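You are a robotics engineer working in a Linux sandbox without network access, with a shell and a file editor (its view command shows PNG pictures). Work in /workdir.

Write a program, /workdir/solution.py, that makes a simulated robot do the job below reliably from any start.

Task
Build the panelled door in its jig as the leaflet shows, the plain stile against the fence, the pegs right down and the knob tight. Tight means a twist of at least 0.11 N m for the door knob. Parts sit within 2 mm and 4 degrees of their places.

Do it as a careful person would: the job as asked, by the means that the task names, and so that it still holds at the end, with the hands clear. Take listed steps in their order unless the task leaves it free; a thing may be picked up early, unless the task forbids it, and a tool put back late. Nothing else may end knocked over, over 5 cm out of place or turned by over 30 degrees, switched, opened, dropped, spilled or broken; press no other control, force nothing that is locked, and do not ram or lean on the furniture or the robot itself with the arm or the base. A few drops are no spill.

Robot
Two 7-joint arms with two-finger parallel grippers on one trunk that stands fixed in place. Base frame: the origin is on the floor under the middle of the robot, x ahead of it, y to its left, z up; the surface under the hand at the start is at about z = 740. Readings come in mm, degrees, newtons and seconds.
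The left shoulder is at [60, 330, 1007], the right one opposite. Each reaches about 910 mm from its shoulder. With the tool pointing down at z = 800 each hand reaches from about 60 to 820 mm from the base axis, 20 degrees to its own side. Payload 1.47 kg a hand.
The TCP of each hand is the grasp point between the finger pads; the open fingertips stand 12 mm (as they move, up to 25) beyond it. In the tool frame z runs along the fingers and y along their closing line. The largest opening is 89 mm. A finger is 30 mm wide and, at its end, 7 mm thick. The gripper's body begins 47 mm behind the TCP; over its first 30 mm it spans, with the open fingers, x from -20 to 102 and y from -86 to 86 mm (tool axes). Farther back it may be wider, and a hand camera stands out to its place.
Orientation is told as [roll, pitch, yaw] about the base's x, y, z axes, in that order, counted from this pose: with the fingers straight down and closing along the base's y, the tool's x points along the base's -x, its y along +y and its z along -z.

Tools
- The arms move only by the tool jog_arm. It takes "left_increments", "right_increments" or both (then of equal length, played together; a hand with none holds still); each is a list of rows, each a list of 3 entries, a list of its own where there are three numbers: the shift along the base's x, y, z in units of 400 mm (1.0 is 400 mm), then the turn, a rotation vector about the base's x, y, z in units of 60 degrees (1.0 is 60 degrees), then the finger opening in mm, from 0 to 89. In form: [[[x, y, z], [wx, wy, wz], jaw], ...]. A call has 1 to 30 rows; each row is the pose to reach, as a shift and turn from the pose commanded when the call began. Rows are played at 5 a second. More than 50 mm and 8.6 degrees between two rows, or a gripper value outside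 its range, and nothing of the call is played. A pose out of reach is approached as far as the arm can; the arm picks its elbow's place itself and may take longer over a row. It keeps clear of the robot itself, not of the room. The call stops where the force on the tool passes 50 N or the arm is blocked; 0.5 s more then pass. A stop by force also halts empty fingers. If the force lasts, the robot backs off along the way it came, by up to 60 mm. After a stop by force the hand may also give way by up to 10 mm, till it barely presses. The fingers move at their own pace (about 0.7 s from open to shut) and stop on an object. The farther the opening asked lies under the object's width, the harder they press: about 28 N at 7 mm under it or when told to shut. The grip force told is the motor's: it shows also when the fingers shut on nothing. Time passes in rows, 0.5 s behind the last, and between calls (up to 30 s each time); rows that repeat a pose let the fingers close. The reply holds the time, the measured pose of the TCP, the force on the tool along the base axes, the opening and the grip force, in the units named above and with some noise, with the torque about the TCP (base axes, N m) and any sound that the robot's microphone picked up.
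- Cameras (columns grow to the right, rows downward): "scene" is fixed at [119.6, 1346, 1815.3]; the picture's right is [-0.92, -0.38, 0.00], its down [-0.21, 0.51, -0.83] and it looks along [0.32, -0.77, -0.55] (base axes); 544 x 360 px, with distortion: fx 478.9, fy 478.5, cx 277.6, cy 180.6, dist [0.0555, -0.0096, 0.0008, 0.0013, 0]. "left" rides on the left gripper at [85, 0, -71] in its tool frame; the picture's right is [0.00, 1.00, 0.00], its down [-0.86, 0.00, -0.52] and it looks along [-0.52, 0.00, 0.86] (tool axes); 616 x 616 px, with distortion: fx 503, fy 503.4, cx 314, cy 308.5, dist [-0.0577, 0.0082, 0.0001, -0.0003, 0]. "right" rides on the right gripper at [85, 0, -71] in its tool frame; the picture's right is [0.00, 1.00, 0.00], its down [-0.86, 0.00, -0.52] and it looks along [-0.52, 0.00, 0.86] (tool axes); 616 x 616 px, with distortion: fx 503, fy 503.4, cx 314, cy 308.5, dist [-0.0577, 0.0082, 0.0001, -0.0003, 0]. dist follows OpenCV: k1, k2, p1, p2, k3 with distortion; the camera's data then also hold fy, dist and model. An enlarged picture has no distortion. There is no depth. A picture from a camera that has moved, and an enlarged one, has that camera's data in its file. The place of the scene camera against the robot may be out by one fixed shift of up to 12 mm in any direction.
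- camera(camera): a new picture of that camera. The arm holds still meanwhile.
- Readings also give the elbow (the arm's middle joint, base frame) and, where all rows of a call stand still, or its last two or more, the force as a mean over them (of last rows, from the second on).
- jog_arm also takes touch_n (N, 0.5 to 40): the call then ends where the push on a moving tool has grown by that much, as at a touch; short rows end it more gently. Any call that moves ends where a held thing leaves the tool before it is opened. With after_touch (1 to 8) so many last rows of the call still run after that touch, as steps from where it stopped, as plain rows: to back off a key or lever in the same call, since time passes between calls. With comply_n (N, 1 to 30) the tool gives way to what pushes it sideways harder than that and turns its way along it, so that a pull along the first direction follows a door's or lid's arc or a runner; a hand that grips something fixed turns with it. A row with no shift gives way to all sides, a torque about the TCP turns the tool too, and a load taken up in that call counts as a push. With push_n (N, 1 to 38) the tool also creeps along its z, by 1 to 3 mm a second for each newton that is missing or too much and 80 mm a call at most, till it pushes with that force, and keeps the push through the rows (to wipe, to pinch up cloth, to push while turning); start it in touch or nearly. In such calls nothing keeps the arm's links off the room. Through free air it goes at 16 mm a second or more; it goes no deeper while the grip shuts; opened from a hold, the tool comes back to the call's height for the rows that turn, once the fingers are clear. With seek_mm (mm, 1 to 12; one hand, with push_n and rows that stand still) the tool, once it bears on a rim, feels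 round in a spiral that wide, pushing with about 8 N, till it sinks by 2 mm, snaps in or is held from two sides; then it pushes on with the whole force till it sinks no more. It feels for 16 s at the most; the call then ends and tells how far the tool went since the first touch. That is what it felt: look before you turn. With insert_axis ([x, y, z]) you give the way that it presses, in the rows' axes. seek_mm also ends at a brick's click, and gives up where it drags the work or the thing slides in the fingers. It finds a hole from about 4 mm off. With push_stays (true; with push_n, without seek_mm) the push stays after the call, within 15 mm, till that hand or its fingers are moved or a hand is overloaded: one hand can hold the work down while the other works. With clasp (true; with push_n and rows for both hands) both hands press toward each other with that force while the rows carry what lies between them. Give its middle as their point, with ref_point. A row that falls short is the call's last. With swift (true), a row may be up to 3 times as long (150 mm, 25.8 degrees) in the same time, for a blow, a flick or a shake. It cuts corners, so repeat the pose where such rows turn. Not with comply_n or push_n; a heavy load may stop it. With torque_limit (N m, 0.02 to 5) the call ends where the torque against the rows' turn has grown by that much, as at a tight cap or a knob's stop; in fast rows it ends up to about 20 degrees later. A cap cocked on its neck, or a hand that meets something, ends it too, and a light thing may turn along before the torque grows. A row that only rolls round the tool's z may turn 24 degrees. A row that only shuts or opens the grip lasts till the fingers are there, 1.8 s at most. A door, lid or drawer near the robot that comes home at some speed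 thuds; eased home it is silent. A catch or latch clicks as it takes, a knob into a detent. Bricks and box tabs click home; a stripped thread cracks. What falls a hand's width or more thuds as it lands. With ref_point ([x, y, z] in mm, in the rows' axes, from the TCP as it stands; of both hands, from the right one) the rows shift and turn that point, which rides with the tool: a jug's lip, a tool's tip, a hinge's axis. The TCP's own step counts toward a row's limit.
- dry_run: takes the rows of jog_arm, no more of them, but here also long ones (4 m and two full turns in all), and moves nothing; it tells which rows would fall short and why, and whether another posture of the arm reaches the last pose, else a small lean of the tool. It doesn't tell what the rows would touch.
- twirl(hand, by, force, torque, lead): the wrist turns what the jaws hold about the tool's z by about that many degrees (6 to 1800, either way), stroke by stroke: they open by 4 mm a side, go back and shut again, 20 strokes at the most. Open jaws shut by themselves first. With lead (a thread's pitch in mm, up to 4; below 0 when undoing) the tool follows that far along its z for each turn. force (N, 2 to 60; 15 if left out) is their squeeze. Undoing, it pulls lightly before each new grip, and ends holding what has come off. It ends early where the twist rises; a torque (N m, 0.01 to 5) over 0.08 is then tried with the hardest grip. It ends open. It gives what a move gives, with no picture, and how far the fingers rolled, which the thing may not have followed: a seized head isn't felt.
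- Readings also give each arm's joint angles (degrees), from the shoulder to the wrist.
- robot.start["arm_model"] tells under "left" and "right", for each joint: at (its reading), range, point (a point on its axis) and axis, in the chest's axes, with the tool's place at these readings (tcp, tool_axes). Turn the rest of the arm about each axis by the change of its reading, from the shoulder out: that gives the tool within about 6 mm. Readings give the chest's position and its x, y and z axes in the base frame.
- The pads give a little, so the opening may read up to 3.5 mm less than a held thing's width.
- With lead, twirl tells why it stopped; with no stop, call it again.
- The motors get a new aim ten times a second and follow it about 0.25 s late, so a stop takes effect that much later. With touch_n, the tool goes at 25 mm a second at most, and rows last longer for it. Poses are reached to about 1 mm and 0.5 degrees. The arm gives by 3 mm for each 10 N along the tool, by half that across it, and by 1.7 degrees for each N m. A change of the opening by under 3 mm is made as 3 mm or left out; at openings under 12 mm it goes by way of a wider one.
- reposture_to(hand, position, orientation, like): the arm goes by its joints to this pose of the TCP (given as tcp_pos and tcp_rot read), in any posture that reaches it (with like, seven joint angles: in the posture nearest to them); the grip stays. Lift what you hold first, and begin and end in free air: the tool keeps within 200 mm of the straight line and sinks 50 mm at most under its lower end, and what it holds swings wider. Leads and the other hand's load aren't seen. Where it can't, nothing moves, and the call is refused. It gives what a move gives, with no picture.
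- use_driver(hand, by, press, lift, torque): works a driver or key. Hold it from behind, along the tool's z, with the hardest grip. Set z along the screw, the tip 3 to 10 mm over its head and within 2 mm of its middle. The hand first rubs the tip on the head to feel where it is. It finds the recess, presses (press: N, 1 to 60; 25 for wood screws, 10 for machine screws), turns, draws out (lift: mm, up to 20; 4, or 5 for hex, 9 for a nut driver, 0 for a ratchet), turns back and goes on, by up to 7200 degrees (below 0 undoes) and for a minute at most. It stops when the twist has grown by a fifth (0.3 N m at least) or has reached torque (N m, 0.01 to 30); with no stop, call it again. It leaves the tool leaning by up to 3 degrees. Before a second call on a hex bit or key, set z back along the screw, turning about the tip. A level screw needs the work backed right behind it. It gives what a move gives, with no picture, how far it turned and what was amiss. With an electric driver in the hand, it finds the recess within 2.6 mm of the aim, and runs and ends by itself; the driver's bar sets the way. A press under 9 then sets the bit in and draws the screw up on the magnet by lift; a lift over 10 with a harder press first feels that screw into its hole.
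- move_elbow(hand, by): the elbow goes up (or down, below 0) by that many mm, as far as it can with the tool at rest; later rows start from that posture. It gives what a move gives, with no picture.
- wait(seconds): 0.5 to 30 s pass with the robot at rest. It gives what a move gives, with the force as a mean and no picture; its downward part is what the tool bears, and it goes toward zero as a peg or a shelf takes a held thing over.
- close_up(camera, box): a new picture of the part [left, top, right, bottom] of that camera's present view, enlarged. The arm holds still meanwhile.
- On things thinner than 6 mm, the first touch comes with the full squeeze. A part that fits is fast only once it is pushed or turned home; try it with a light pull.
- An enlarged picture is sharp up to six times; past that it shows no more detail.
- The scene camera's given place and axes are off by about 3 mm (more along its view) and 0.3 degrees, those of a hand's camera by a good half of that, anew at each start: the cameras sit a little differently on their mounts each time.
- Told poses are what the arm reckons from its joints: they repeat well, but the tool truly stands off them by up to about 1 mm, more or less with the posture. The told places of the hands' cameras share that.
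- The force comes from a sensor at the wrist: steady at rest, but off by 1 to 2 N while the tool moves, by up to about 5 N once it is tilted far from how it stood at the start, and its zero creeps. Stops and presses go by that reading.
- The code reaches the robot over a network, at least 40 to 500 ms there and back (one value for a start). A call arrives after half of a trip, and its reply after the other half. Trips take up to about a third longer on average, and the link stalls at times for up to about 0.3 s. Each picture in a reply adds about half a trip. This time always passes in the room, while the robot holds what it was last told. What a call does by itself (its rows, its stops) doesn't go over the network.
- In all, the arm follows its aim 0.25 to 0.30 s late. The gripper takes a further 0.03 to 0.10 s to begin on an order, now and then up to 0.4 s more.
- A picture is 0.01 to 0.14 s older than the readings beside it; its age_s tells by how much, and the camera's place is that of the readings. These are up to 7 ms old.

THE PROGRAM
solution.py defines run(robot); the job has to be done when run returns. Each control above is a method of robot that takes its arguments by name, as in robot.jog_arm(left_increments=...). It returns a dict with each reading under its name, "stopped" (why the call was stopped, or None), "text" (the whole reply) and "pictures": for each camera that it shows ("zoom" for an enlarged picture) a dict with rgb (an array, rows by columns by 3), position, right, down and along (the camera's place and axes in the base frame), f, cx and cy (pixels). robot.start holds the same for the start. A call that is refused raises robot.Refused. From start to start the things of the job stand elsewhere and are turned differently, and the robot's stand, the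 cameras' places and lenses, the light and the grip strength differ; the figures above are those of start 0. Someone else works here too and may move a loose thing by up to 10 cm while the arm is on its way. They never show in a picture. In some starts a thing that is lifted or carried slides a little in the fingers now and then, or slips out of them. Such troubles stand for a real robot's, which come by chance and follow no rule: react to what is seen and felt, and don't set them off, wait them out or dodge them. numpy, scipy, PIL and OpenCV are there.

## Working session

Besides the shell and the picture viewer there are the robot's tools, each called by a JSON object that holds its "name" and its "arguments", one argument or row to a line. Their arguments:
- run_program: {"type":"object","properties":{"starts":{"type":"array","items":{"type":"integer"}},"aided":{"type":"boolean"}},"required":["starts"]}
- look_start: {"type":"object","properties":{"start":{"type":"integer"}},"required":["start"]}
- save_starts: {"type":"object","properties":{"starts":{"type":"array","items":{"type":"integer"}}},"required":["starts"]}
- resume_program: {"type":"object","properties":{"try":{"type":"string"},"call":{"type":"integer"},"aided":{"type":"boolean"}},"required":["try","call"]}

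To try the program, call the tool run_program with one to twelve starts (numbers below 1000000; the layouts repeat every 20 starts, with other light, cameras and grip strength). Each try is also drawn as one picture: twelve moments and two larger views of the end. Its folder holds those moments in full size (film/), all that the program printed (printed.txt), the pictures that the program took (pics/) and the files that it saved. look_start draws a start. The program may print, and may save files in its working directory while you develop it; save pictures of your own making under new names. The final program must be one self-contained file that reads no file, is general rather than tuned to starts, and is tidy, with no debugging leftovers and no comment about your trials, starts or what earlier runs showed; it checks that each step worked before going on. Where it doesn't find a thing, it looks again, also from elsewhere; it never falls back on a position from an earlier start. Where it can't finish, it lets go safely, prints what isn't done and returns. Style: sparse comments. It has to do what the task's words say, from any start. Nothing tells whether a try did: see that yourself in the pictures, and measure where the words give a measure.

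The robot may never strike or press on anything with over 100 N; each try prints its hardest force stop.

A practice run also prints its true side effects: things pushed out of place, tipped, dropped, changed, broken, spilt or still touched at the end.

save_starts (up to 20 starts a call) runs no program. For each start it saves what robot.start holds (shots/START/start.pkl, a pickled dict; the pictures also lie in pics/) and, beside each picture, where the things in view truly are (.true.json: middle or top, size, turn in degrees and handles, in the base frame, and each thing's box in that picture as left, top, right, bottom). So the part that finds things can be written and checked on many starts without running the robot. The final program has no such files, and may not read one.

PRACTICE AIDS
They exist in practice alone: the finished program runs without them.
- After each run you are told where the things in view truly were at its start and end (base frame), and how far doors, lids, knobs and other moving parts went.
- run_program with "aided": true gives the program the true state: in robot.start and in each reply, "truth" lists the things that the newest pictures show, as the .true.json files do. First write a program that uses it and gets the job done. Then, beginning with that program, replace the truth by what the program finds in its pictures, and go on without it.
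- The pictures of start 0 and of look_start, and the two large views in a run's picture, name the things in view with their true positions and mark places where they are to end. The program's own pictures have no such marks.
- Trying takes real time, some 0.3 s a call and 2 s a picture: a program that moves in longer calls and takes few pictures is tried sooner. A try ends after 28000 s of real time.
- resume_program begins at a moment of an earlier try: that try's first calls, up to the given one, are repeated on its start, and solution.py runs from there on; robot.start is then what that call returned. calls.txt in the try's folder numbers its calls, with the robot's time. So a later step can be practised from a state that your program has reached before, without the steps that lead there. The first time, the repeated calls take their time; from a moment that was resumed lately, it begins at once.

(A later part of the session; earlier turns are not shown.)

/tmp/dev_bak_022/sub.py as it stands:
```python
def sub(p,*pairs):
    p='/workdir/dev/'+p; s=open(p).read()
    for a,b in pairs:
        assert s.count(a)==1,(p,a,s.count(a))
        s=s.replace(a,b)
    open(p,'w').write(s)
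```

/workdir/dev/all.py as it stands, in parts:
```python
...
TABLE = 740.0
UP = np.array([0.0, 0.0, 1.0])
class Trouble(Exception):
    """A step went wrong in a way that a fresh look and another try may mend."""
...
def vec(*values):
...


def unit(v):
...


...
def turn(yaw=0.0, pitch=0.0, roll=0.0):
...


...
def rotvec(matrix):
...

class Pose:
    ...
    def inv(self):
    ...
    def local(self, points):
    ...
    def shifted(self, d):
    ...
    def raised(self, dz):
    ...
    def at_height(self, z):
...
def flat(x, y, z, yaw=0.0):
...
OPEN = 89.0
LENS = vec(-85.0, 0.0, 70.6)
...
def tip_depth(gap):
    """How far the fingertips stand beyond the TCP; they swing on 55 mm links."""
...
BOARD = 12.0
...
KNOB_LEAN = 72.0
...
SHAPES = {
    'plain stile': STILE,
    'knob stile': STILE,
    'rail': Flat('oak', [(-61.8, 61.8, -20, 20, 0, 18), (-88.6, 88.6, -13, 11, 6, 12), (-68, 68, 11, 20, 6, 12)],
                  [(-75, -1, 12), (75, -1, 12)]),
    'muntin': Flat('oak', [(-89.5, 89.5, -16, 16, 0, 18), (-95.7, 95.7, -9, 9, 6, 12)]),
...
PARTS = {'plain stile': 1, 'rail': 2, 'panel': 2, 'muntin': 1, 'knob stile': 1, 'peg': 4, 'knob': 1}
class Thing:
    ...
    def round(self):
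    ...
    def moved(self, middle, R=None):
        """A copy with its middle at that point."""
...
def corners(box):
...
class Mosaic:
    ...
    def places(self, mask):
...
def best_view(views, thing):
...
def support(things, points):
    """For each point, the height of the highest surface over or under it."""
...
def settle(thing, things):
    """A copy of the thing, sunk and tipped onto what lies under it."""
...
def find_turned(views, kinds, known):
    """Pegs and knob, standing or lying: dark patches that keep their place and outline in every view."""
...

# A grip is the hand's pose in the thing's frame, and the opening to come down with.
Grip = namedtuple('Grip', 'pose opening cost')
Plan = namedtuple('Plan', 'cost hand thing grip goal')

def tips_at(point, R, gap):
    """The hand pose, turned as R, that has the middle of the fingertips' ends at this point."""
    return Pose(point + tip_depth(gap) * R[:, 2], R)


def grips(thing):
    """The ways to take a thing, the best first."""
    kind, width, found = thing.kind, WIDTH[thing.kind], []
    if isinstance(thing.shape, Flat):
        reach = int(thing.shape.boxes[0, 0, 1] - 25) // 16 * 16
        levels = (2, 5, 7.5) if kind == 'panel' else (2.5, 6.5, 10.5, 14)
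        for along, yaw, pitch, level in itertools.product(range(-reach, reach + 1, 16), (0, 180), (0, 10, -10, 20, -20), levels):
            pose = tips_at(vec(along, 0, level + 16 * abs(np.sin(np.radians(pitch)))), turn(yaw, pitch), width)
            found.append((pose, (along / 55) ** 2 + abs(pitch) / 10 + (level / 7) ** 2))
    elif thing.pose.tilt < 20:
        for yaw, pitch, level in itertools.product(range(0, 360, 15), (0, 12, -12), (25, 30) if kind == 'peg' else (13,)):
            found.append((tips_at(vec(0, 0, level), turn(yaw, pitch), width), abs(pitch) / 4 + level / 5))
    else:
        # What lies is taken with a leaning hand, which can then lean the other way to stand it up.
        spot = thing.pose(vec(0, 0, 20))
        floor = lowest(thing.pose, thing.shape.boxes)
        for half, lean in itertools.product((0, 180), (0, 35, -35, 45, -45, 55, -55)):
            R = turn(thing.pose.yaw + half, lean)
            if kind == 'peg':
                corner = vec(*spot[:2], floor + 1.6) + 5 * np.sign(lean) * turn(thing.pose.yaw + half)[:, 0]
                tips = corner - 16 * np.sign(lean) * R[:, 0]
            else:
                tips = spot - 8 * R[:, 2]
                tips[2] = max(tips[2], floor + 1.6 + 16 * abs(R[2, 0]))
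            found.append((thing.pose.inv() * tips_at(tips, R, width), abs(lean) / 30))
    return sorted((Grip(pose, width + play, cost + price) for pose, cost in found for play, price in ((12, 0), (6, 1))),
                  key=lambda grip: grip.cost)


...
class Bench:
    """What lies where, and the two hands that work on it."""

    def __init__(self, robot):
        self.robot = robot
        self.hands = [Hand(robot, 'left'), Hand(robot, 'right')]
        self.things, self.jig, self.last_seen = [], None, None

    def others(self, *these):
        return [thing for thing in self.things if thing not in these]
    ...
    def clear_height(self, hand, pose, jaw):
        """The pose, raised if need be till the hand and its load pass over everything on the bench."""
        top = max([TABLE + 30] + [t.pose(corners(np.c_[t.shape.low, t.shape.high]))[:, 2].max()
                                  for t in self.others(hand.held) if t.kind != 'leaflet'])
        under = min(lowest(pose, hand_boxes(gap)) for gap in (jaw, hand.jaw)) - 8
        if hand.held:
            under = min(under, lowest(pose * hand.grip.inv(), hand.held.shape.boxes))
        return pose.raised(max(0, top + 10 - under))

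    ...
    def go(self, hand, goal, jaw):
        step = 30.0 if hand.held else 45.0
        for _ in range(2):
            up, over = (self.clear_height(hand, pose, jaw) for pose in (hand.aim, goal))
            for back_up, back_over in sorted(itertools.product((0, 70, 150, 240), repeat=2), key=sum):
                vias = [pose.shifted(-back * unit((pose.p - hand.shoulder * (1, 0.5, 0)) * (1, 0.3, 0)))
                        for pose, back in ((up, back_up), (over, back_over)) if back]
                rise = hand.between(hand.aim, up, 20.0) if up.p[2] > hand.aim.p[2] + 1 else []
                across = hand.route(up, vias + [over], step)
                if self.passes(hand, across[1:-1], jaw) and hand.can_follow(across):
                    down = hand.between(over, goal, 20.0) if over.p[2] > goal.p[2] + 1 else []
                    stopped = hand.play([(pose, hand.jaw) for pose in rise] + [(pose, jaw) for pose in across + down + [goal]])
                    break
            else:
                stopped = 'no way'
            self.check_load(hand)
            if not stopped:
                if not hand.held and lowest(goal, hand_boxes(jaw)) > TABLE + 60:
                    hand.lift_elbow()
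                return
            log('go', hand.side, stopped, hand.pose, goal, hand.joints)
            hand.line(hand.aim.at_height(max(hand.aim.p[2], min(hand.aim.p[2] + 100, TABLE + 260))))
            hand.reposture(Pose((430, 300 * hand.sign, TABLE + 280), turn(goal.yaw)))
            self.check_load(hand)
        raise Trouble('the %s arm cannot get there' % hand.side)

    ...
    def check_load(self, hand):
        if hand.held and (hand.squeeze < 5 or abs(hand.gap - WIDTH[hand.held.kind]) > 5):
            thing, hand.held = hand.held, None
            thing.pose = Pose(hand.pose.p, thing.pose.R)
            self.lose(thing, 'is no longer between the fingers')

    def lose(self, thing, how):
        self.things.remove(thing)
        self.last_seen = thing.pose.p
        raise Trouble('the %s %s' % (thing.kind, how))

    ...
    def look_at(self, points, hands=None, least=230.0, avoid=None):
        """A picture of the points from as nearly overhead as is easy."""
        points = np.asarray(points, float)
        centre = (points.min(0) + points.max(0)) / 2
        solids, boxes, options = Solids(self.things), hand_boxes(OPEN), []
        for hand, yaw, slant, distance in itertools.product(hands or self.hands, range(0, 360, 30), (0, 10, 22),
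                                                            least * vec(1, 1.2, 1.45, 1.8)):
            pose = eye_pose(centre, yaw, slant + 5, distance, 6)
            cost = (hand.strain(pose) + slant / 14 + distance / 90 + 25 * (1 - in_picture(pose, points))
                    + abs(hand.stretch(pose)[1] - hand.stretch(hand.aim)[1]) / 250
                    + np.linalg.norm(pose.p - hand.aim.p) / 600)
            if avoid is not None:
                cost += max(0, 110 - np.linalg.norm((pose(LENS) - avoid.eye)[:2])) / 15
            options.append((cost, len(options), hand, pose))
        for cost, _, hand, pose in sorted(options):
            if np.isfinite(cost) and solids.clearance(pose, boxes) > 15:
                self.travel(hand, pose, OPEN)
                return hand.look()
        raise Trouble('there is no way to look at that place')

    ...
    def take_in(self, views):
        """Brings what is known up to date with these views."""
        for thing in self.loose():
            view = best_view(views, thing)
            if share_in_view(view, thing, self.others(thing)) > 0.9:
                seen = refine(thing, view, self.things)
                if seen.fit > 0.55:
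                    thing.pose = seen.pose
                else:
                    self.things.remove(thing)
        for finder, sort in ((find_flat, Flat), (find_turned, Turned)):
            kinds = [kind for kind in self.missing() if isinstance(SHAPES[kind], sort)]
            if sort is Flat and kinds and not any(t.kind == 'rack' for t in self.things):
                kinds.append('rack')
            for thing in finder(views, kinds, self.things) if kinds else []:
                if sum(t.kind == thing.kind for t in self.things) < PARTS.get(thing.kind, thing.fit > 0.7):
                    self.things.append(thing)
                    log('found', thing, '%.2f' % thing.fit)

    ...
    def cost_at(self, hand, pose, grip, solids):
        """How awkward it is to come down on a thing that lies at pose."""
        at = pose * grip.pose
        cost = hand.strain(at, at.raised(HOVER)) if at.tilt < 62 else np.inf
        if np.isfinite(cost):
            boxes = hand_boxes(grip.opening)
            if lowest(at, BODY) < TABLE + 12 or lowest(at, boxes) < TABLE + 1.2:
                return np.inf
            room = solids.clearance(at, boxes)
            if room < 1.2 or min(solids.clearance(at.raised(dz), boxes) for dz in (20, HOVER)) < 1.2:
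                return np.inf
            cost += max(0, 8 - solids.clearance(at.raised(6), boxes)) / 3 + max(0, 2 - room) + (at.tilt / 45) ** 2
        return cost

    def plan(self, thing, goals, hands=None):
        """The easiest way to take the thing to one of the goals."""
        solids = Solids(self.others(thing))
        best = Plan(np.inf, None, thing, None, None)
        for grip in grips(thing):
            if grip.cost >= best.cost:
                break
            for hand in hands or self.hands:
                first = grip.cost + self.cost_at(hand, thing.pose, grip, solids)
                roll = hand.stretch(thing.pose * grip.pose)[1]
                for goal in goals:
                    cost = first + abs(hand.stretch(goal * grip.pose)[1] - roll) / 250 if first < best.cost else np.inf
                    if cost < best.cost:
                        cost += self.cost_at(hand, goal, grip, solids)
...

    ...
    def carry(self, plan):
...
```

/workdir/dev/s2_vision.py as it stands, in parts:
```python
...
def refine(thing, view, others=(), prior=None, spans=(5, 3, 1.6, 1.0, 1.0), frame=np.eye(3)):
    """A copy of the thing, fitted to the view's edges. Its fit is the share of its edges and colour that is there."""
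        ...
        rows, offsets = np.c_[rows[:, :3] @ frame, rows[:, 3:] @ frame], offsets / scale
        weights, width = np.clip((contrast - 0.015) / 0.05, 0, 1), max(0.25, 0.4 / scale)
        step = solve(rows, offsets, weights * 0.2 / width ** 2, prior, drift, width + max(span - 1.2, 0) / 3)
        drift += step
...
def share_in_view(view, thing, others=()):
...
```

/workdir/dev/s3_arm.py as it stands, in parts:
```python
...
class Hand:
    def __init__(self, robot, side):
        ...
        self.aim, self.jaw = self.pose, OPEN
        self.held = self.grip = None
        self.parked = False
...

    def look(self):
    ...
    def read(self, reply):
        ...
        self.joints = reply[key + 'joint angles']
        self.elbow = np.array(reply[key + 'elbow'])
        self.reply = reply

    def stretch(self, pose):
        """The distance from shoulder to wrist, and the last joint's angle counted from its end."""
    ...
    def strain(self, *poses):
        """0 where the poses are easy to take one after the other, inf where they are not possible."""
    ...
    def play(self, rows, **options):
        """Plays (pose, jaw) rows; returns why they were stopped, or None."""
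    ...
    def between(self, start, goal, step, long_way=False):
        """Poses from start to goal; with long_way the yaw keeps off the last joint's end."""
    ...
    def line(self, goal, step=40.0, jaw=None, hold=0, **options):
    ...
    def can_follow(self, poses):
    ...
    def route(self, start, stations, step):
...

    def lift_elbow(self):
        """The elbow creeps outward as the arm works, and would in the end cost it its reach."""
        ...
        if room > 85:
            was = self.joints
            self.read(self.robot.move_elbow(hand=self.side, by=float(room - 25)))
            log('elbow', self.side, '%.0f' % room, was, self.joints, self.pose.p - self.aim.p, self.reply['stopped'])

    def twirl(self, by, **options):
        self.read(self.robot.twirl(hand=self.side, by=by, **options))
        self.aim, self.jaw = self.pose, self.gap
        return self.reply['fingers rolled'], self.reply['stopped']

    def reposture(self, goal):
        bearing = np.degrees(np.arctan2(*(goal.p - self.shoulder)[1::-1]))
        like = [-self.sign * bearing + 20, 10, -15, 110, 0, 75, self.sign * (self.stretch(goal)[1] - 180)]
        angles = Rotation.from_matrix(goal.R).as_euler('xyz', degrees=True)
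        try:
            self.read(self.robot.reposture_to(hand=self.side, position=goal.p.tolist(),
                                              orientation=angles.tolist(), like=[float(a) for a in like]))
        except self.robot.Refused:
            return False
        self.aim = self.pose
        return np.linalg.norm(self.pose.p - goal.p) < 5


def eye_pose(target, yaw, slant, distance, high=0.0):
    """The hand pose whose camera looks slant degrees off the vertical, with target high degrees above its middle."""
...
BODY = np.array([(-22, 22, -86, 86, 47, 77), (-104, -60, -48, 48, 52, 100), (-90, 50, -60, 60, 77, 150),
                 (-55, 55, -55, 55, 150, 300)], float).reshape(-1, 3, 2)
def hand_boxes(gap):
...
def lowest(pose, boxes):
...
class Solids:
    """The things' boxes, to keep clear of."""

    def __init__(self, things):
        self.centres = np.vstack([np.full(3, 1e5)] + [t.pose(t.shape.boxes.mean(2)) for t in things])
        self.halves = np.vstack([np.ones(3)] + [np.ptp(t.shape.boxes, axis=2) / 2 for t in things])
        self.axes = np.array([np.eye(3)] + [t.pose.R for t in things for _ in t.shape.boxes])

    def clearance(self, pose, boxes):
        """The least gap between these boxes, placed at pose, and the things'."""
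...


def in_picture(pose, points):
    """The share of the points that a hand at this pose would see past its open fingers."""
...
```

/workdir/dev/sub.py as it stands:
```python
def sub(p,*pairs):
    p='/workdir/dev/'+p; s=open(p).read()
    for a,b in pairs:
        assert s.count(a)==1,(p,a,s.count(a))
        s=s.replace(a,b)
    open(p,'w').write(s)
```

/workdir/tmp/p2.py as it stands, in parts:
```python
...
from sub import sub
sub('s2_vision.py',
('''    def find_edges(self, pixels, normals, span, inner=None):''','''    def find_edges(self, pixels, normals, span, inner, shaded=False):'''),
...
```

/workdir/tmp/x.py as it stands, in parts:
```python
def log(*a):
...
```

View /workdir/tmp/a.png

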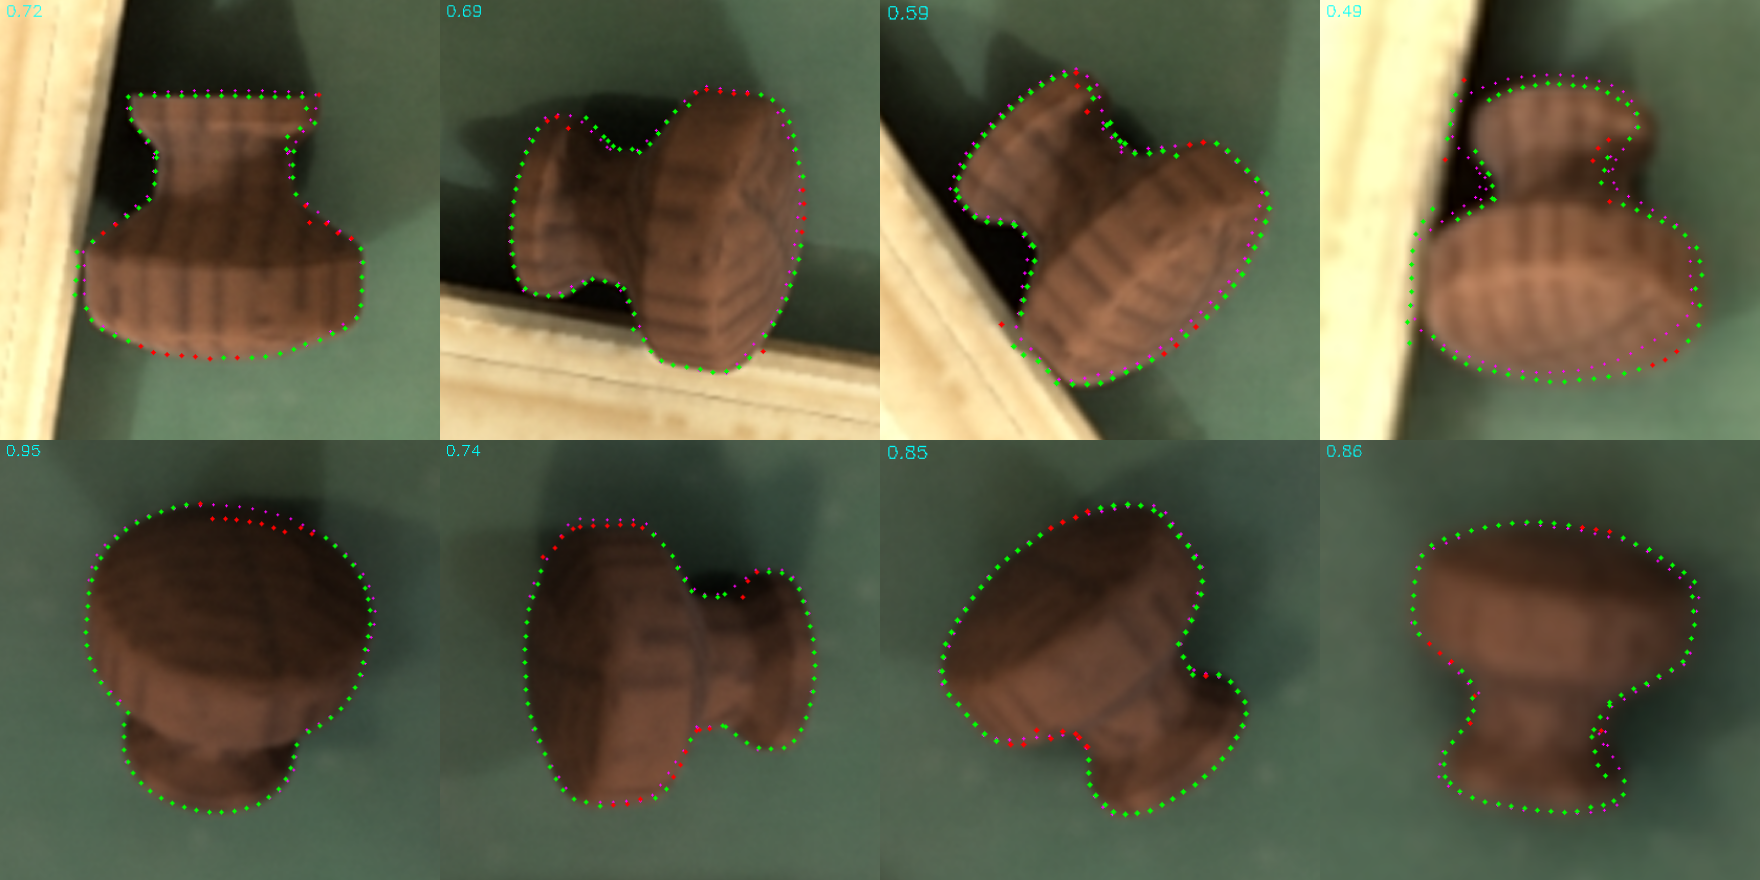

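```bash
cd /workdir; cat > tmp/p3.py <<'EOF'
import sys; sys.path.insert(0,'/workdir/dev')
from sub import sub
sub('s2_vision.py',
('''        weights, width = np.clip((contrast - 0.015) / 0.05, 0, 1), max(0.25, 0.4 / scale)
''','''        weights = np.clip((contrast * (1.4 if thing.round else 1) - 0.015) / 0.05, 0, 1)
        width = max(0.32 if thing.round else 0.25, 0.4 / scale)
'''))
s=open('/workdir/dev/s3_arm.py').read()
a=s.index('    def lift_elbow('); b=s.index('    def twirl(')
s=s[:a]+'''    def cramped(self):
        """Whether the arm has drifted into a posture that would cost it reach."""
        return self.joints[0] > 40 or self.joints[5] < 0

'''+s[b:]
s=s.replace('''        bearing = np.degrees(np.arctan2(*(goal.p - self.shoulder)[1::-1]))
        like = [-self.sign * bearing + 20, 10, -15, 110, 0, 75, self.sign * (self.stretch(goal)[1] - 180)]
''','''        like = [-120, 50, 120, 120, -40, 90, self.sign * (self.stretch(goal)[1] - 180)]
''')
s=s.replace('''        self.elbow = np.array(reply[key + 'elbow'])
''','')
s=s.replace("self.held = self.grip = None","self.held = self.grip = self.width = None")
s=s.replace('''        try:
            self.read(self.robot.reposture_to(hand=self.side, position=goal.p.tolist(),
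                                              orientation=angles.tolist(), like=[float(a) for a in like]))
        except self.robot.Refused:
            return False
        self.aim = self.pose
        return np.linalg.norm(self.pose.p - goal.p) < 5
''','''        was = self.joints
        try:
            self.read(self.robot.reposture_to(hand=self.side, position=goal.p.tolist(),
                                              orientation=angles.tolist(), like=[float(a) for a in like]))
        except self.robot.Refused as why:
            print('The %s arm keeps its posture: %s' % (self.side, why))
        log('reposture', self.side, was, self.joints)
        self.aim = self.pose
''')
open('/workdir/dev/s3_arm.py','w').write(s)
EOF
python tmp/p3.py
cat > dev/s4_bench.py <<'EOF'
# ---------------------------------------------------------------- looking, travelling and handling

WIDTH = {'plain stile': 36, 'knob stile': 36, 'rail': 40, 'muntin': 32, 'panel': 58, 'peg': 10, 'knob': 30}
HOVER = 55.0

# A grip is the hand's pose in the thing's frame, the width between the pads and the opening to come down with.
Grip = namedtuple('Grip', 'pose width opening cost')
Plan = namedtuple('Plan', 'cost hand thing grip goal')


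def tips_at(point, R, gap):
    """The hand pose, turned as R, that has the middle of the fingertips' ends at this point."""
    return Pose(point + tip_depth(gap) * R[:, 2], R)


def flat_grips(thing):
    width, reach = WIDTH[thing.kind], int(thing.shape.boxes[0, 0, 1] - 25) // 16 * 16
    levels = (2, 5, 7.5) if thing.kind == 'panel' else (2.5, 6.5, 10.5, 14)
    for along, yaw, pitch, level in itertools.product(range(-reach, reach + 1, 16), (0, 180), (0, 10, -10, 20, -20), levels):
        pose = tips_at(vec(along, 0, level + 16 * abs(np.sin(np.radians(pitch)))), turn(yaw, pitch), width)
        yield pose, width, (along / 55) ** 2 + abs(pitch) / 10 + (level / 7) ** 2


def standing_grips(thing):
    width = WIDTH[thing.kind]
    for yaw, pitch, level in itertools.product(range(0, 360, 15), (0, 12, -12), (25, 30) if thing.kind == 'peg' else (13, 16)):
        yield tips_at(vec(0, 0, level), turn(yaw, pitch), width), width, abs(pitch) / 4 + level / 5


def lying_grips(thing):
    """A hand that leans to take it can then lean the other way to stand it up."""
    peg = thing.kind == 'peg'
    level = thing.pose.inv() * Pose(thing.pose(20 * UP), turn(thing.pose.yaw, thing.pose.tilt - 90 if peg else 0))
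    ways = [(yaw, 0) for yaw in range(0, 360, 90 if peg else 15)]
    ways += itertools.product((0, 180), (35, -35, 45, -45, 55, -55))
    dips = (3.4, 2, 0.5) if peg else (11, 7, 4)
    for (yaw, lean), aside, dip in itertools.product(ways, (0, 6, -6, 12, -12) if peg else (0, 6, -6), dips):
        R, width = turn(yaw, lean), 40 if peg and yaw % 180 else WIDTH[thing.kind]
        tips = turn(yaw) @ vec(aside + 3 * np.sign(lean), 0, -dip) - 16 * np.sign(lean) * R[:, 0]
        yield level * tips_at(tips, R, width), width, abs(lean) / 30 + abs(aside) / 8 + 1.5 * dips.index(dip) + (yaw % 180 > 0)


def grips(thing):
    """The ways to take a thing, the best first."""
    ways = (lying_grips if thing.lying else standing_grips if thing.round else flat_grips)(thing)
    return sorted((Grip(pose, width, width + play, cost + price) for pose, width, cost in ways for play, price in ((12, 0), (6, 1))),
                  key=lambda grip: grip.cost)


def upright(kind, spot):
    """The poses of a part that stands the right way up at this spot."""
    poses = [spot * flat(0, 0, 0, yaw) for yaw in range(0, 360, 30 if kind in ('peg', 'knob') else 180)]
    return poses + [pose * Pose((0, 0, 40), turn(0, 180)) for pose in poses if kind == 'peg']


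def laid_down(kind, spot):
    """The poses of a peg or the knob that lies at this spot."""
    return [settle(Thing(kind, Pose()).moved(spot.p, turn(yaw, lean)), []).pose
            for yaw in range(0, 360, 30) for lean in ((90,) if kind == 'peg' else (KNOB_LEAN, 90, 180))]


class Bench:
    """What lies where, and the two hands that work on it."""

    def __init__(self, robot):
        self.robot = robot
        self.hands = [Hand(robot, 'left'), Hand(robot, 'right')]
        self.things, self.jig, self.last_seen = [], None, None
        self.surveys = 0

    def others(self, *these):
        return [thing for thing in self.things if thing not in these]

    def loose(self, *kinds):
        return [thing for thing in self.things if thing.kind in (kinds or PARTS) and not thing.built]

    def count(self, kind):
        return sum(thing.kind == kind for thing in self.things)

    def missing(self):
        return [kind for kind, count in PARTS.items() if self.count(kind) < count]

    # Travelling

    def clear_height(self, hand, pose, jaw):
        """The pose, raised if need be till the hand and its load pass over everything on the bench."""
        top = max([TABLE + 45] + [t.pose(corners(np.c_[t.shape.low, t.shape.high]))[:, 2].max()
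                                  for t in self.others(hand.held) if t.kind != 'leaflet'])
        under = min(lowest(pose, hand_boxes(gap)) for gap in (jaw, hand.jaw)) - 8
        if hand.held:
            under = min(under, lowest(pose * hand.grip.inv(), hand.held.shape.boxes))
        return pose.raised(max(0, top + 10 - under))

    def passes(self, hand, poses, jaw):
        tall = Solids([t for t in self.things if t.kind == 'leaflet'])
        boxes = hand_boxes(max(jaw, hand.jaw))
        return all(tall.clearance(pose, boxes) > 6 and
                   (not hand.held or tall.clearance(pose * hand.grip.inv(), hand.held.shape.boxes) > 6) for pose in poses)

    def way(self, hand, goal, jaw):
        """Rows that lead up, across and down to goal, round the leaflet."""
        up, over = (self.clear_height(hand, pose, jaw) for pose in (hand.aim, goal))
        for back_up, back_over in sorted(itertools.product((0, 70, 150, 240), repeat=2), key=sum):
            vias = [pose.shifted(-back * unit((pose.p - hand.shoulder * (1, 0.5, 0)) * (1, 0.3, 0)))
                    for pose, back in ((up, back_up), (over, back_over)) if back]
            across = hand.route(up, vias + [over], 30.0 if hand.held else 45.0)
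            if self.passes(hand, across[1:-1], jaw) and hand.can_follow(across):
                rise = hand.between(hand.aim, up, 20.0) if up.p[2] > hand.aim.p[2] + 1 else []
                down = hand.between(over, goal, 20.0) if over.p[2] > goal.p[2] + 1 else []
                return [(pose, hand.jaw) for pose in rise] + [(pose, jaw) for pose in across + down + [goal]]
        return []

    def go(self, hand, goal, jaw):
        """Whether the hand got there. If it is stopped, it goes back a little along the way it came."""
        rows = self.way(hand, goal, jaw)
        stopped = hand.play(rows) if rows else 'no way'
        self.check_load(hand)
        log('go', hand.side, stopped, goal, hand.joints)
        if rows and stopped:
            here = np.argmin([np.linalg.norm(pose.p - hand.pose.p) + np.linalg.norm(rotvec(pose.R.T @ hand.pose.R)) for pose, _ in rows])
            hand.line(rows[max(here - 1, 0)][0], step=15.0)
        return not stopped

    def park(self, hand):
        """Takes the hand out to its side, and gives the arm a posture with room to every side."""
        home = flat(400, 480 * hand.sign, TABLE + 300, 150 * hand.sign)
        jaw = hand.jaw if hand.held else OPEN
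        arrived = self.go(hand, home, jaw)
        if not arrived:
            hand.line(hand.aim.at_height(max(hand.aim.p[2], TABLE + 200)))
        if not arrived or hand.cramped():
            hand.reposture(home)
        self.check_load(hand)
        if np.linalg.norm(hand.pose.p - home.p) > 20:
            raise Trouble('the %s arm cannot get out of the way' % hand.side)
        hand.parked = True

    def travel(self, hand, goal, jaw=None):
        jaw = hand.jaw if jaw is None else jaw
        other = self.hands[1 - self.hands.index(hand)]
        if not other.parked and (goal.p[1] * hand.sign < 260 or other.pose.p[1] * other.sign < 150):
            self.park(other)
        if hand.cramped() and not hand.held and not hand.parked:
            self.park(hand)
        if not self.go(hand, goal, jaw):
            self.park(hand)
            if not self.go(hand, goal, jaw):
                raise Trouble('the %s arm cannot get there' % hand.side)

    def check_load(self, hand):
        if hand.held and (hand.squeeze < 5 or abs(hand.gap - hand.width) > 5):
            thing, hand.held = hand.held, None
            thing.pose = Pose(hand.pose.p, thing.pose.R)
            self.lose(thing, 'is no longer between the fingers')

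    def lose(self, thing, how):
        if not thing.built:
            self.things.remove(thing)
            self.last_seen = thing.pose.p
        raise Trouble('the %s %s' % (thing.kind, how))

    # Looking

    def look_at(self, points, least, avoid=None):
        """A picture of the points from as nearly overhead as is easy, and from elsewhere than the view to avoid."""
        points = np.asarray(points, float)
        centre = (points.min(0) + points.max(0)) / 2
        solids, boxes, options = Solids(self.things), hand_boxes(OPEN), []
        for hand, yaw, slant, distance in itertools.product(self.hands, range(0, 360, 30), (0, 10, 22), least * vec(1, 1.2, 1.45, 1.8)):
            pose = eye_pose(centre, yaw, slant + 5, distance, 6)
            cost = (hand.strain(pose) + slant / 14 + distance / 90 + 25 * (1 - in_picture(pose, points))
                    + abs(hand.stretch(pose)[1] - hand.stretch(hand.aim)[1]) / 250
                    + np.linalg.norm(pose.p - hand.aim.p) / 600)
            if avoid is not None:
                cost += max(0, 110 - np.linalg.norm((pose(LENS) - avoid.eye)[:2])) / 15
            options.append((cost, len(options), hand, pose))
        for cost, _, hand, pose in sorted(options):
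            if np.isfinite(cost) and solids.clearance(pose, boxes) > 15:
                self.travel(hand, pose, OPEN)
                return hand.look()
        raise Trouble('there is no way to look at that place')

    def look_down(self, x, y, far):
        hand = self.hands[0 if y >= 0 else 1]
        poses = [eye_pose(vec(x - short, y, TABLE), yaw, slant, distance) for short in (0, 70, 140)
                 for distance in (far, 440) for slant in (0, 10, 20, 30) for yaw in (180, 90 * hand.sign)]
        self.travel(hand, min(poses, key=lambda pose: hand.strain(pose) + poses.index(pose) / 3), OPEN)
        return hand.look()

    def survey(self):
        """Goes over the whole bench, row by row, till everything is found; each time from other places."""
        views = [] if self.surveys else [hand.first_views[0] for hand in self.hands]
        middle = (self.jig.pose.p[1] if self.jig else 0) + (0, 0, 60, -60)[self.surveys % 4]
        far = (540, 540, 420, 470)[self.surveys % 4]
        self.surveys += 1
        for x in (570, 400, 720):
            views += [self.look_down(x, middle + y, far) for y in (480, 160, -480, -160)]
            for kind, finder in (('jig', find_jig), ('leaflet', find_leaflet)):
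                self.things += [] if self.count(kind) else filter(None, [finder(views)])
            self.jig = next((thing for thing in self.things if thing.kind == 'jig'), None)
            if self.jig:
                self.take_in(views)
                if self.count('leaflet') and not self.missing():
                    return

    def take_in(self, views):
        """Brings what is known up to date with these views."""
        for thing in self.loose():
            view = best_view(views, thing)
            if share_in_view(view, thing, self.others(thing)) > 0.9:
                seen = refine(thing, view, self.things)
                if seen.fit > 0.5:
                    thing.pose = seen.pose
                else:
                    log('gone', thing, '%.2f' % seen.fit)
                    self.things.remove(thing)
                    self.last_seen = thing.pose.p
        for finder, sort in ((find_flat, Flat), (find_turned, Turned)):
            kinds = [kind for kind in self.missing() if isinstance(SHAPES[kind], sort)]
            if sort is Flat and kinds and not self.count('rack'):
                kinds.append('rack')
            for thing in finder(views, kinds, self.things) if kinds else []:
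                if self.count(thing.kind) < PARTS.get(thing.kind, thing.fit > 0.7):
                    self.things.append(thing)
                    log('found', thing, '%.2f' % thing.fit)

    def search(self):
        """Looks for what is missing: from two sides around the place where it was lost, then everywhere."""
        if self.jig and self.last_seen is not None:
            around = self.last_seen * (1, 1, 0) + [(x, y, TABLE + 15) for x in (-130, 0, 130) for y in (-130, 0, 130)]
            self.last_seen = None
            views = [self.look_at(around, 330)]
            self.take_in(views + [self.look_at(around, 330, avoid=views[0])])
        if self.missing():
            self.survey()

    # Handling

    def cost_at(self, hand, pose, grip, solids):
        """How awkward it is to come down on a thing that lies at pose."""
        at = pose * grip.pose
        cost = hand.strain(at, at.raised(HOVER)) if at.tilt < 62 else np.inf
        if np.isfinite(cost):
            boxes = hand_boxes(grip.opening)
            if lowest(at, BODY) < TABLE + 12 or lowest(at, boxes) < TABLE + 1.2:
                return np.inf
            room = solids.clearance(at, boxes)
            if room < 1.2 or min(solids.clearance(at.raised(dz), boxes) for dz in (20, HOVER)) < 1.2:
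                return np.inf
            cost += max(0, 8 - solids.clearance(at.raised(6), boxes)) / 3 + max(0, 2 - room) + (at.tilt / 45) ** 2
        return cost

    def plan(self, thing, goals):
        """The easiest way to take the thing to one of the goals."""
        solids = Solids(self.others(thing))
        best = Plan(np.inf, None, thing, None, None)
        for grip in grips(thing):
            if grip.cost >= best.cost:
                break
            for hand in self.hands:
                first = grip.cost + self.cost_at(hand, thing.pose, grip, solids)
                roll = hand.stretch(thing.pose * grip.pose)[1]
                for goal in goals if first < best.cost else ():
                    cost = first + abs(hand.stretch(goal * grip.pose)[1] - roll) / 250
                    if cost < best.cost:
                        cost += self.cost_at(hand, goal, grip, solids)
                        if cost < best.cost:
                            best = Plan(cost, hand, thing, grip, goal)
        return best

    def free_spots(self, thing, near):
        """Level places off the jig with room to spare for the thing, the nearest to that point first."""
        solids = Solids(self.others(thing))
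        # What is round may roll, so it is kept well away from the bench's edge.
        for spot in sorted(self.jig.pose([(x, y, -BOARD) for x in range(-180 if thing.round else -240, 21, 20) for y in range(-500, 501, 20)]),
                           key=lambda spot: np.linalg.norm(spot[:2] - near[:2])):
            for yaw in (0,) if thing.round else (0, 90):
                pose = flat(*spot, self.jig.pose.yaw + yaw)
                if (self.jig.pose.local(pose(thing.shape.skin))[:, 0].min() > -270
                        and solids.clearance(pose, thing.shape.boxes + [[0], [0], [1]] * vec(-50, 0)) > (40 if thing.round else 22)):
                    yield pose

    def pass_on(self, thing, goals=()):
        """Puts the thing where it can be taken to one of the goals, or at least in the open."""
        if not self.plan(thing, [thing.pose]).hand:
            return self.drag(thing)
        start = thing.pose
        spots = [spot for near in [start.p, vec(self.jig.pose.p[0] - 150, 0)] + [goal.p for goal in goals[:1]]
                 for spot in itertools.islice(self.free_spots(thing, near), 0, 24, 8)]
        for placings in (upright, laid_down)[:1 + thing.lying]:
            plans = [plan for plan in (self.plan(thing, placings(thing.kind, spot)) for spot in spots) if plan.hand]
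            costs = []
            for plan in plans:
                thing.pose = plan.goal
                costs.append(plan.cost + (min(self.plan(thing, goals).cost, 30) if placings is upright and goals else 0))
                thing.pose = start
            if plans:
                return self.carry(plans[np.argmin(costs)])
        return self.drag(thing)

    def drag(self, thing, shift=None):
        """Presses on a thing that leaves the fingers no room, and draws it by that shift or else into the open."""
        solids = Solids(self.others(thing))
        if shift is None:
            def room(move):
                gaps = [solids.clearance(thing.pose.shifted(f * move + 30 * UP), thing.shape.boxes + [[0], [0], [1]] * vec(-26, 0))
                        for f in (0.2, 0.4, 0.6, 0.8, 1)] if not thing.round and thing.pose.tilt < 1 else []
                return gaps
            shift = self.way_out(thing)
        raise Trouble('no drag yet')
EOF
```

```text
(no output)
```

```bash
cd /workdir; cat > tmp/p4.py <<'EOF'
import sys; sys.path.insert(0,'/workdir/dev')
from sub import sub
s=open('/workdir/dev/s4_bench.py').read()
s=s[:s.index('    def free_spots(')]+'''    def free_spots(self, thing, near, on_board=False):
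        """Level places with room to spare for the thing, the nearest to that point first."""
        others = self.others(thing)
        solids = Solids([other for other in others if other is not self.jig])
        (x0, y0, _), (x1, y1, _) = thing.shape.low - 20, thing.shape.high + 20
        ground = np.array(list(itertools.product(np.linspace(x0, x1, 24), np.linspace(y0, y1, 6), [0])))
        # What is round may roll, so it is kept well away from the bench's edge.
        spots = self.jig.pose([(x, y, 0) for x in range(-182 if thing.round else -222, 0, 20) for y in range(-480, 481, 20)])
        for spot, yaw in itertools.product(sorted(spots, key=lambda spot: np.linalg.norm(spot[:2] - near[:2])), (0, 90)):
            pose = flat(*spot, self.jig.pose.yaw + yaw)
            heights = support(others, pose(ground))
            pose = pose.at_height(heights[0])
            if (np.ptp(heights) < 1 and heights[0] < TABLE + 1 + BOARD * on_board
                    and self.jig.pose.local(pose(ground))[:, 0].min() > -280
                    and solids.clearance(pose, thing.shape.boxes) > (35 if thing.round else 18)):
                yield pose

    def pass_on(self, thing, goals=()):
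        """Puts the thing where it can be taken to one of the goals, or at least out in the open."""
        start = thing.pose
        log('pass on', thing)
        if self.plan(thing, [start]).hand:
            nears = [start.p, vec(self.jig.pose.p[0] - 222, 0)] + [goal.p for goal in goals[:1]]
            spots = [spot for near in nears for spot in
                     itertools.islice(self.free_spots(thing, near, bool(goals) and not thing.round), 0, 21, 7)]
            for placings in (upright, laid_down)[:1 + thing.lying]:
                plans = [plan for plan in (self.plan(thing, placings(thing.kind, spot)) for spot in spots) if plan.hand]
                costs = []
                for plan in plans:
                    thing.pose = plan.goal
                    after = goals if placings is upright else upright(thing.kind, flat(*plan.goal.p[:2], TABLE))
                    costs.append(plan.cost + min(self.plan(thing, after).cost if after else 0, 30))
                    thing.pose = start
                if plans:
                    return self.carry(plans[np.argmin(costs)])
        return self.drag(thing, self.way_out(thing))

    def way_out(self, thing):
        """The shift that leads the thing away from what hems it in."""
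        walls = Solids(self.others(thing), above=thing.pose(thing.shape.skin)[:, 2].min() + 2.5)
        now = self.jig.pose.local(thing.middle)
        options = []
        for heading, length in itertools.product(range(0, 360, 30), (15, 30, 50, 80)):
            shift = length * turn(thing.pose.yaw + heading)[:, 0]
            rooms = [walls.clearance(thing.pose.shifted(f * shift), thing.shape.boxes) for f in np.linspace(0, 1, 6)]
            x, y, _ = self.jig.pose.local(thing.middle + shift)
            if min(rooms) > min(rooms[0], 0) - 2 and min(now[0], -230) <= x <= max(now[0], 0) and abs(y) <= max(abs(now[1]), 480):
                options.append((length / 15 - min(rooms[-1], 22), *shift))
        if not options:
            raise Trouble('there is no way to take the %s' % thing.kind)
        return vec(*min(options)[1:])

    def drag(self, thing, shift):
        """Presses shut fingers on a thing that leaves them no room to grip, and draws it along."""
        top = vec(*thing.middle[:2], thing.middle[2] + WIDTH[thing.kind] / 2) if thing.round else thing.pose(vec(0, 0, thing.shape.high[2]))
        solids, options = Solids(self.others(thing)), []
        for hand, yaw in itertools.product(self.hands, range(0, 360, 30)):
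            at = tips_at(top, turn(thing.pose.yaw + yaw), 0)
            if solids.clearance(at, hand_boxes(0)) > 0.5 or not thing.round and solids.clearance(at.raised(3), hand_boxes(0)) > 0.5:
                options.append((hand.strain(at, at.shifted(shift)) + abs(np.sin(np.radians(yaw))), len(options), hand, at))
        cost, _, hand, at = min(options, default=(np.inf, 0, None, None))
        if not np.isfinite(cost):
            raise Trouble('there is no way to reach the %s' % thing.kind)
        self.travel(hand, at.raised(20), 0)
        touched = hand.line(at.raised(-6), step=3.0, touch_n=3.0)
        if touched:
            hand.line(hand.aim.shifted(shift), step=5.0, push_n=4.0 if thing.round else 12.0)
        log('drag', thing, shift, touched and touched[:10], hand.pose.p - at.p, hand.force)
        hand.line(hand.aim.at_height(at.p[2] + 25), step=5.0)
        self.lose(thing, 'has been drawn aside')

    def carry(self, plan):
        self.take(plan)
        self.set_down(plan.hand, plan.goal, plan.grip.opening)

    def take(self, plan, along=()):
        """Comes down on the thing and grips it. What the closer look corrects goes for the things along, too."""
        hand, thing, grip = plan.hand, plan.thing, plan.grip
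        self.travel(hand, (thing.pose * grip.pose).raised(HOVER), OPEN)
        view = hand.look()
        seen = refine(thing, view, self.things)
        if thing.round and seen.fit < 0.7:
            seen = max([seen] + find_turned([view], [thing.kind], self.others(thing)), key=lambda one: one.fit)
        shift, swing = seen.middle - thing.middle, np.linalg.norm(rotvec(seen.pose.R @ thing.pose.R.T))
        log('take', thing, hand.side, 'fit %.2f' % seen.fit, shift, grip.pose, grip.opening, '%.1f' % plan.cost)
        if seen.fit < 0.5:
            self.lose(thing, 'is not where it was')
        thing.pose = seen.pose
        if np.linalg.norm(shift) > (5 if along else 7) or swing > 12:
            raise Trouble('the %s has moved' % thing.kind)
        for other in along:
            other.pose = other.pose.shifted(shift * (1, 1, 0))
        at = thing.pose * grip.pose
        hand.line(at.raised(38), jaw=grip.opening, hold=2)
        if hand.line(at.raised(-1.5 * thing.lying), step=5.0, touch_n=4.0) and hand.pose.p[2] > at.p[2] + 1.5:
            log('came down', hand.pose, at)
            self.lose(thing, 'was in the way of the fingers')
        hand.line(hand.aim, jaw=max(grip.width - 10, 0))
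        hand.held, hand.width = thing, grip.width
        self.check_load(hand)
        # The fingers have centred it between them.
        seat, planned = hand.pose.inv() * thing.pose, grip.pose.inv()
        hand.grip = Pose((seat.p[0], planned.p[1], seat.p[2]), planned.R).inv()

    def release(self, hand, opening):
        thing, hand.held = hand.held, None
        thing.pose = hand.pose * hand.grip.inv()
        hand.line(hand.aim, jaw=opening, hold=1)

    def set_down(self, hand, goal, opening):
        """Lowers what the hand holds till it is borne, and lets go."""
        thing, at = hand.held, goal * hand.grip
        self.travel(hand, at.raised(12))
        stopped = hand.line(at.raised(-4), step=2.5, touch_n=3.5)
        self.check_load(hand)
        log('set', hand.held.kind, stopped and stopped[:12], np.round(hand.pose.p - at.p, 1), hand.force)
        self.release(hand, opening)
        thing.pose = goal.shifted((hand.pose.p - at.p) * (1, 1, 0))
        if thing.kind == 'peg' and goal.tilt > 170:
            thing.pose = flat(*thing.middle - 20 * UP)

    def put_aside(self, hand):
        """Sets what the hand holds down on a free spot, if it can."""
        thing, solids = hand.held, Solids(self.others(hand.held))
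        grip = Grip(hand.grip, hand.width, hand.width + 10, 0)
        goals = [goal for spot in itertools.islice(self.free_spots(thing, hand.pose.p), 0, 42, 7) for goal in upright(thing.kind, spot)]
        costs = [self.cost_at(hand, goal, grip, solids) + np.linalg.norm(rotvec(goal.R @ grip.pose.R @ hand.pose.R.T)) / 100 for goal in goals]
        if goals and np.isfinite(min(costs)):
            self.set_down(hand, goals[np.argmin(costs)], grip.opening)

    def let_go(self):
        """Lowers whatever is still held right where it is, and lifts the hands."""
        for hand in self.hands:
            if hand.held:
                thing = hand.held
                hand.line(hand.aim.at_height(TABLE + 20), step=5.0, touch_n=4.0)
                self.release(hand, hand.width + 10)
                self.things.remove(thing)
                self.last_seen = thing.pose.p
            elif hand.jaw < hand.gap - 3:
                hand.line(hand.aim, jaw=hand.gap + 6)
            if not hand.parked:
                hand.line(self.clear_height(hand, hand.aim, hand.jaw), step=15.0)


'''
open('/workdir/dev/s4_bench.py','w').write(s)
sub('s3_arm.py',
('return self.joints[0] > 40 or self.joints[5] < 0','return self.joints[0] > 85 or self.joints[1] < -10 or self.joints[5] < 0'),
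('''    """The things' boxes, to keep clear of."""

    def __init__(self, things):
        self.centres = np.vstack([np.full(3, 1e5)] + [t.pose(t.shape.boxes.mean(2)) for t in things])
        self.halves = np.vstack([np.ones(3)] + [np.ptp(t.shape.boxes, axis=2) / 2 for t in things])
        self.axes = np.array([np.eye(3)] + [t.pose.R for t in things for _ in t.shape.boxes])
''','''    """The things' boxes that reach above a height, to keep clear of."""

    def __init__(self, things, above=0.0):
        boxes = [(Pose((0, 0, 1e5)), np.zeros((3, 2)))]
        boxes += [(t.pose, box) for t in things for box in t.shape.boxes if t.pose(corners(box))[:, 2].max() > above]
        self.centres = np.array([pose(box.mean(1)) for pose, box in boxes])
        self.halves = np.array([np.ptp(box, axis=1) / 2 for _, box in boxes])
        self.axes = np.array([pose.R for pose, _ in boxes])
'''))
EOF
python tmp/p4.py
```

```text
(no output)
```

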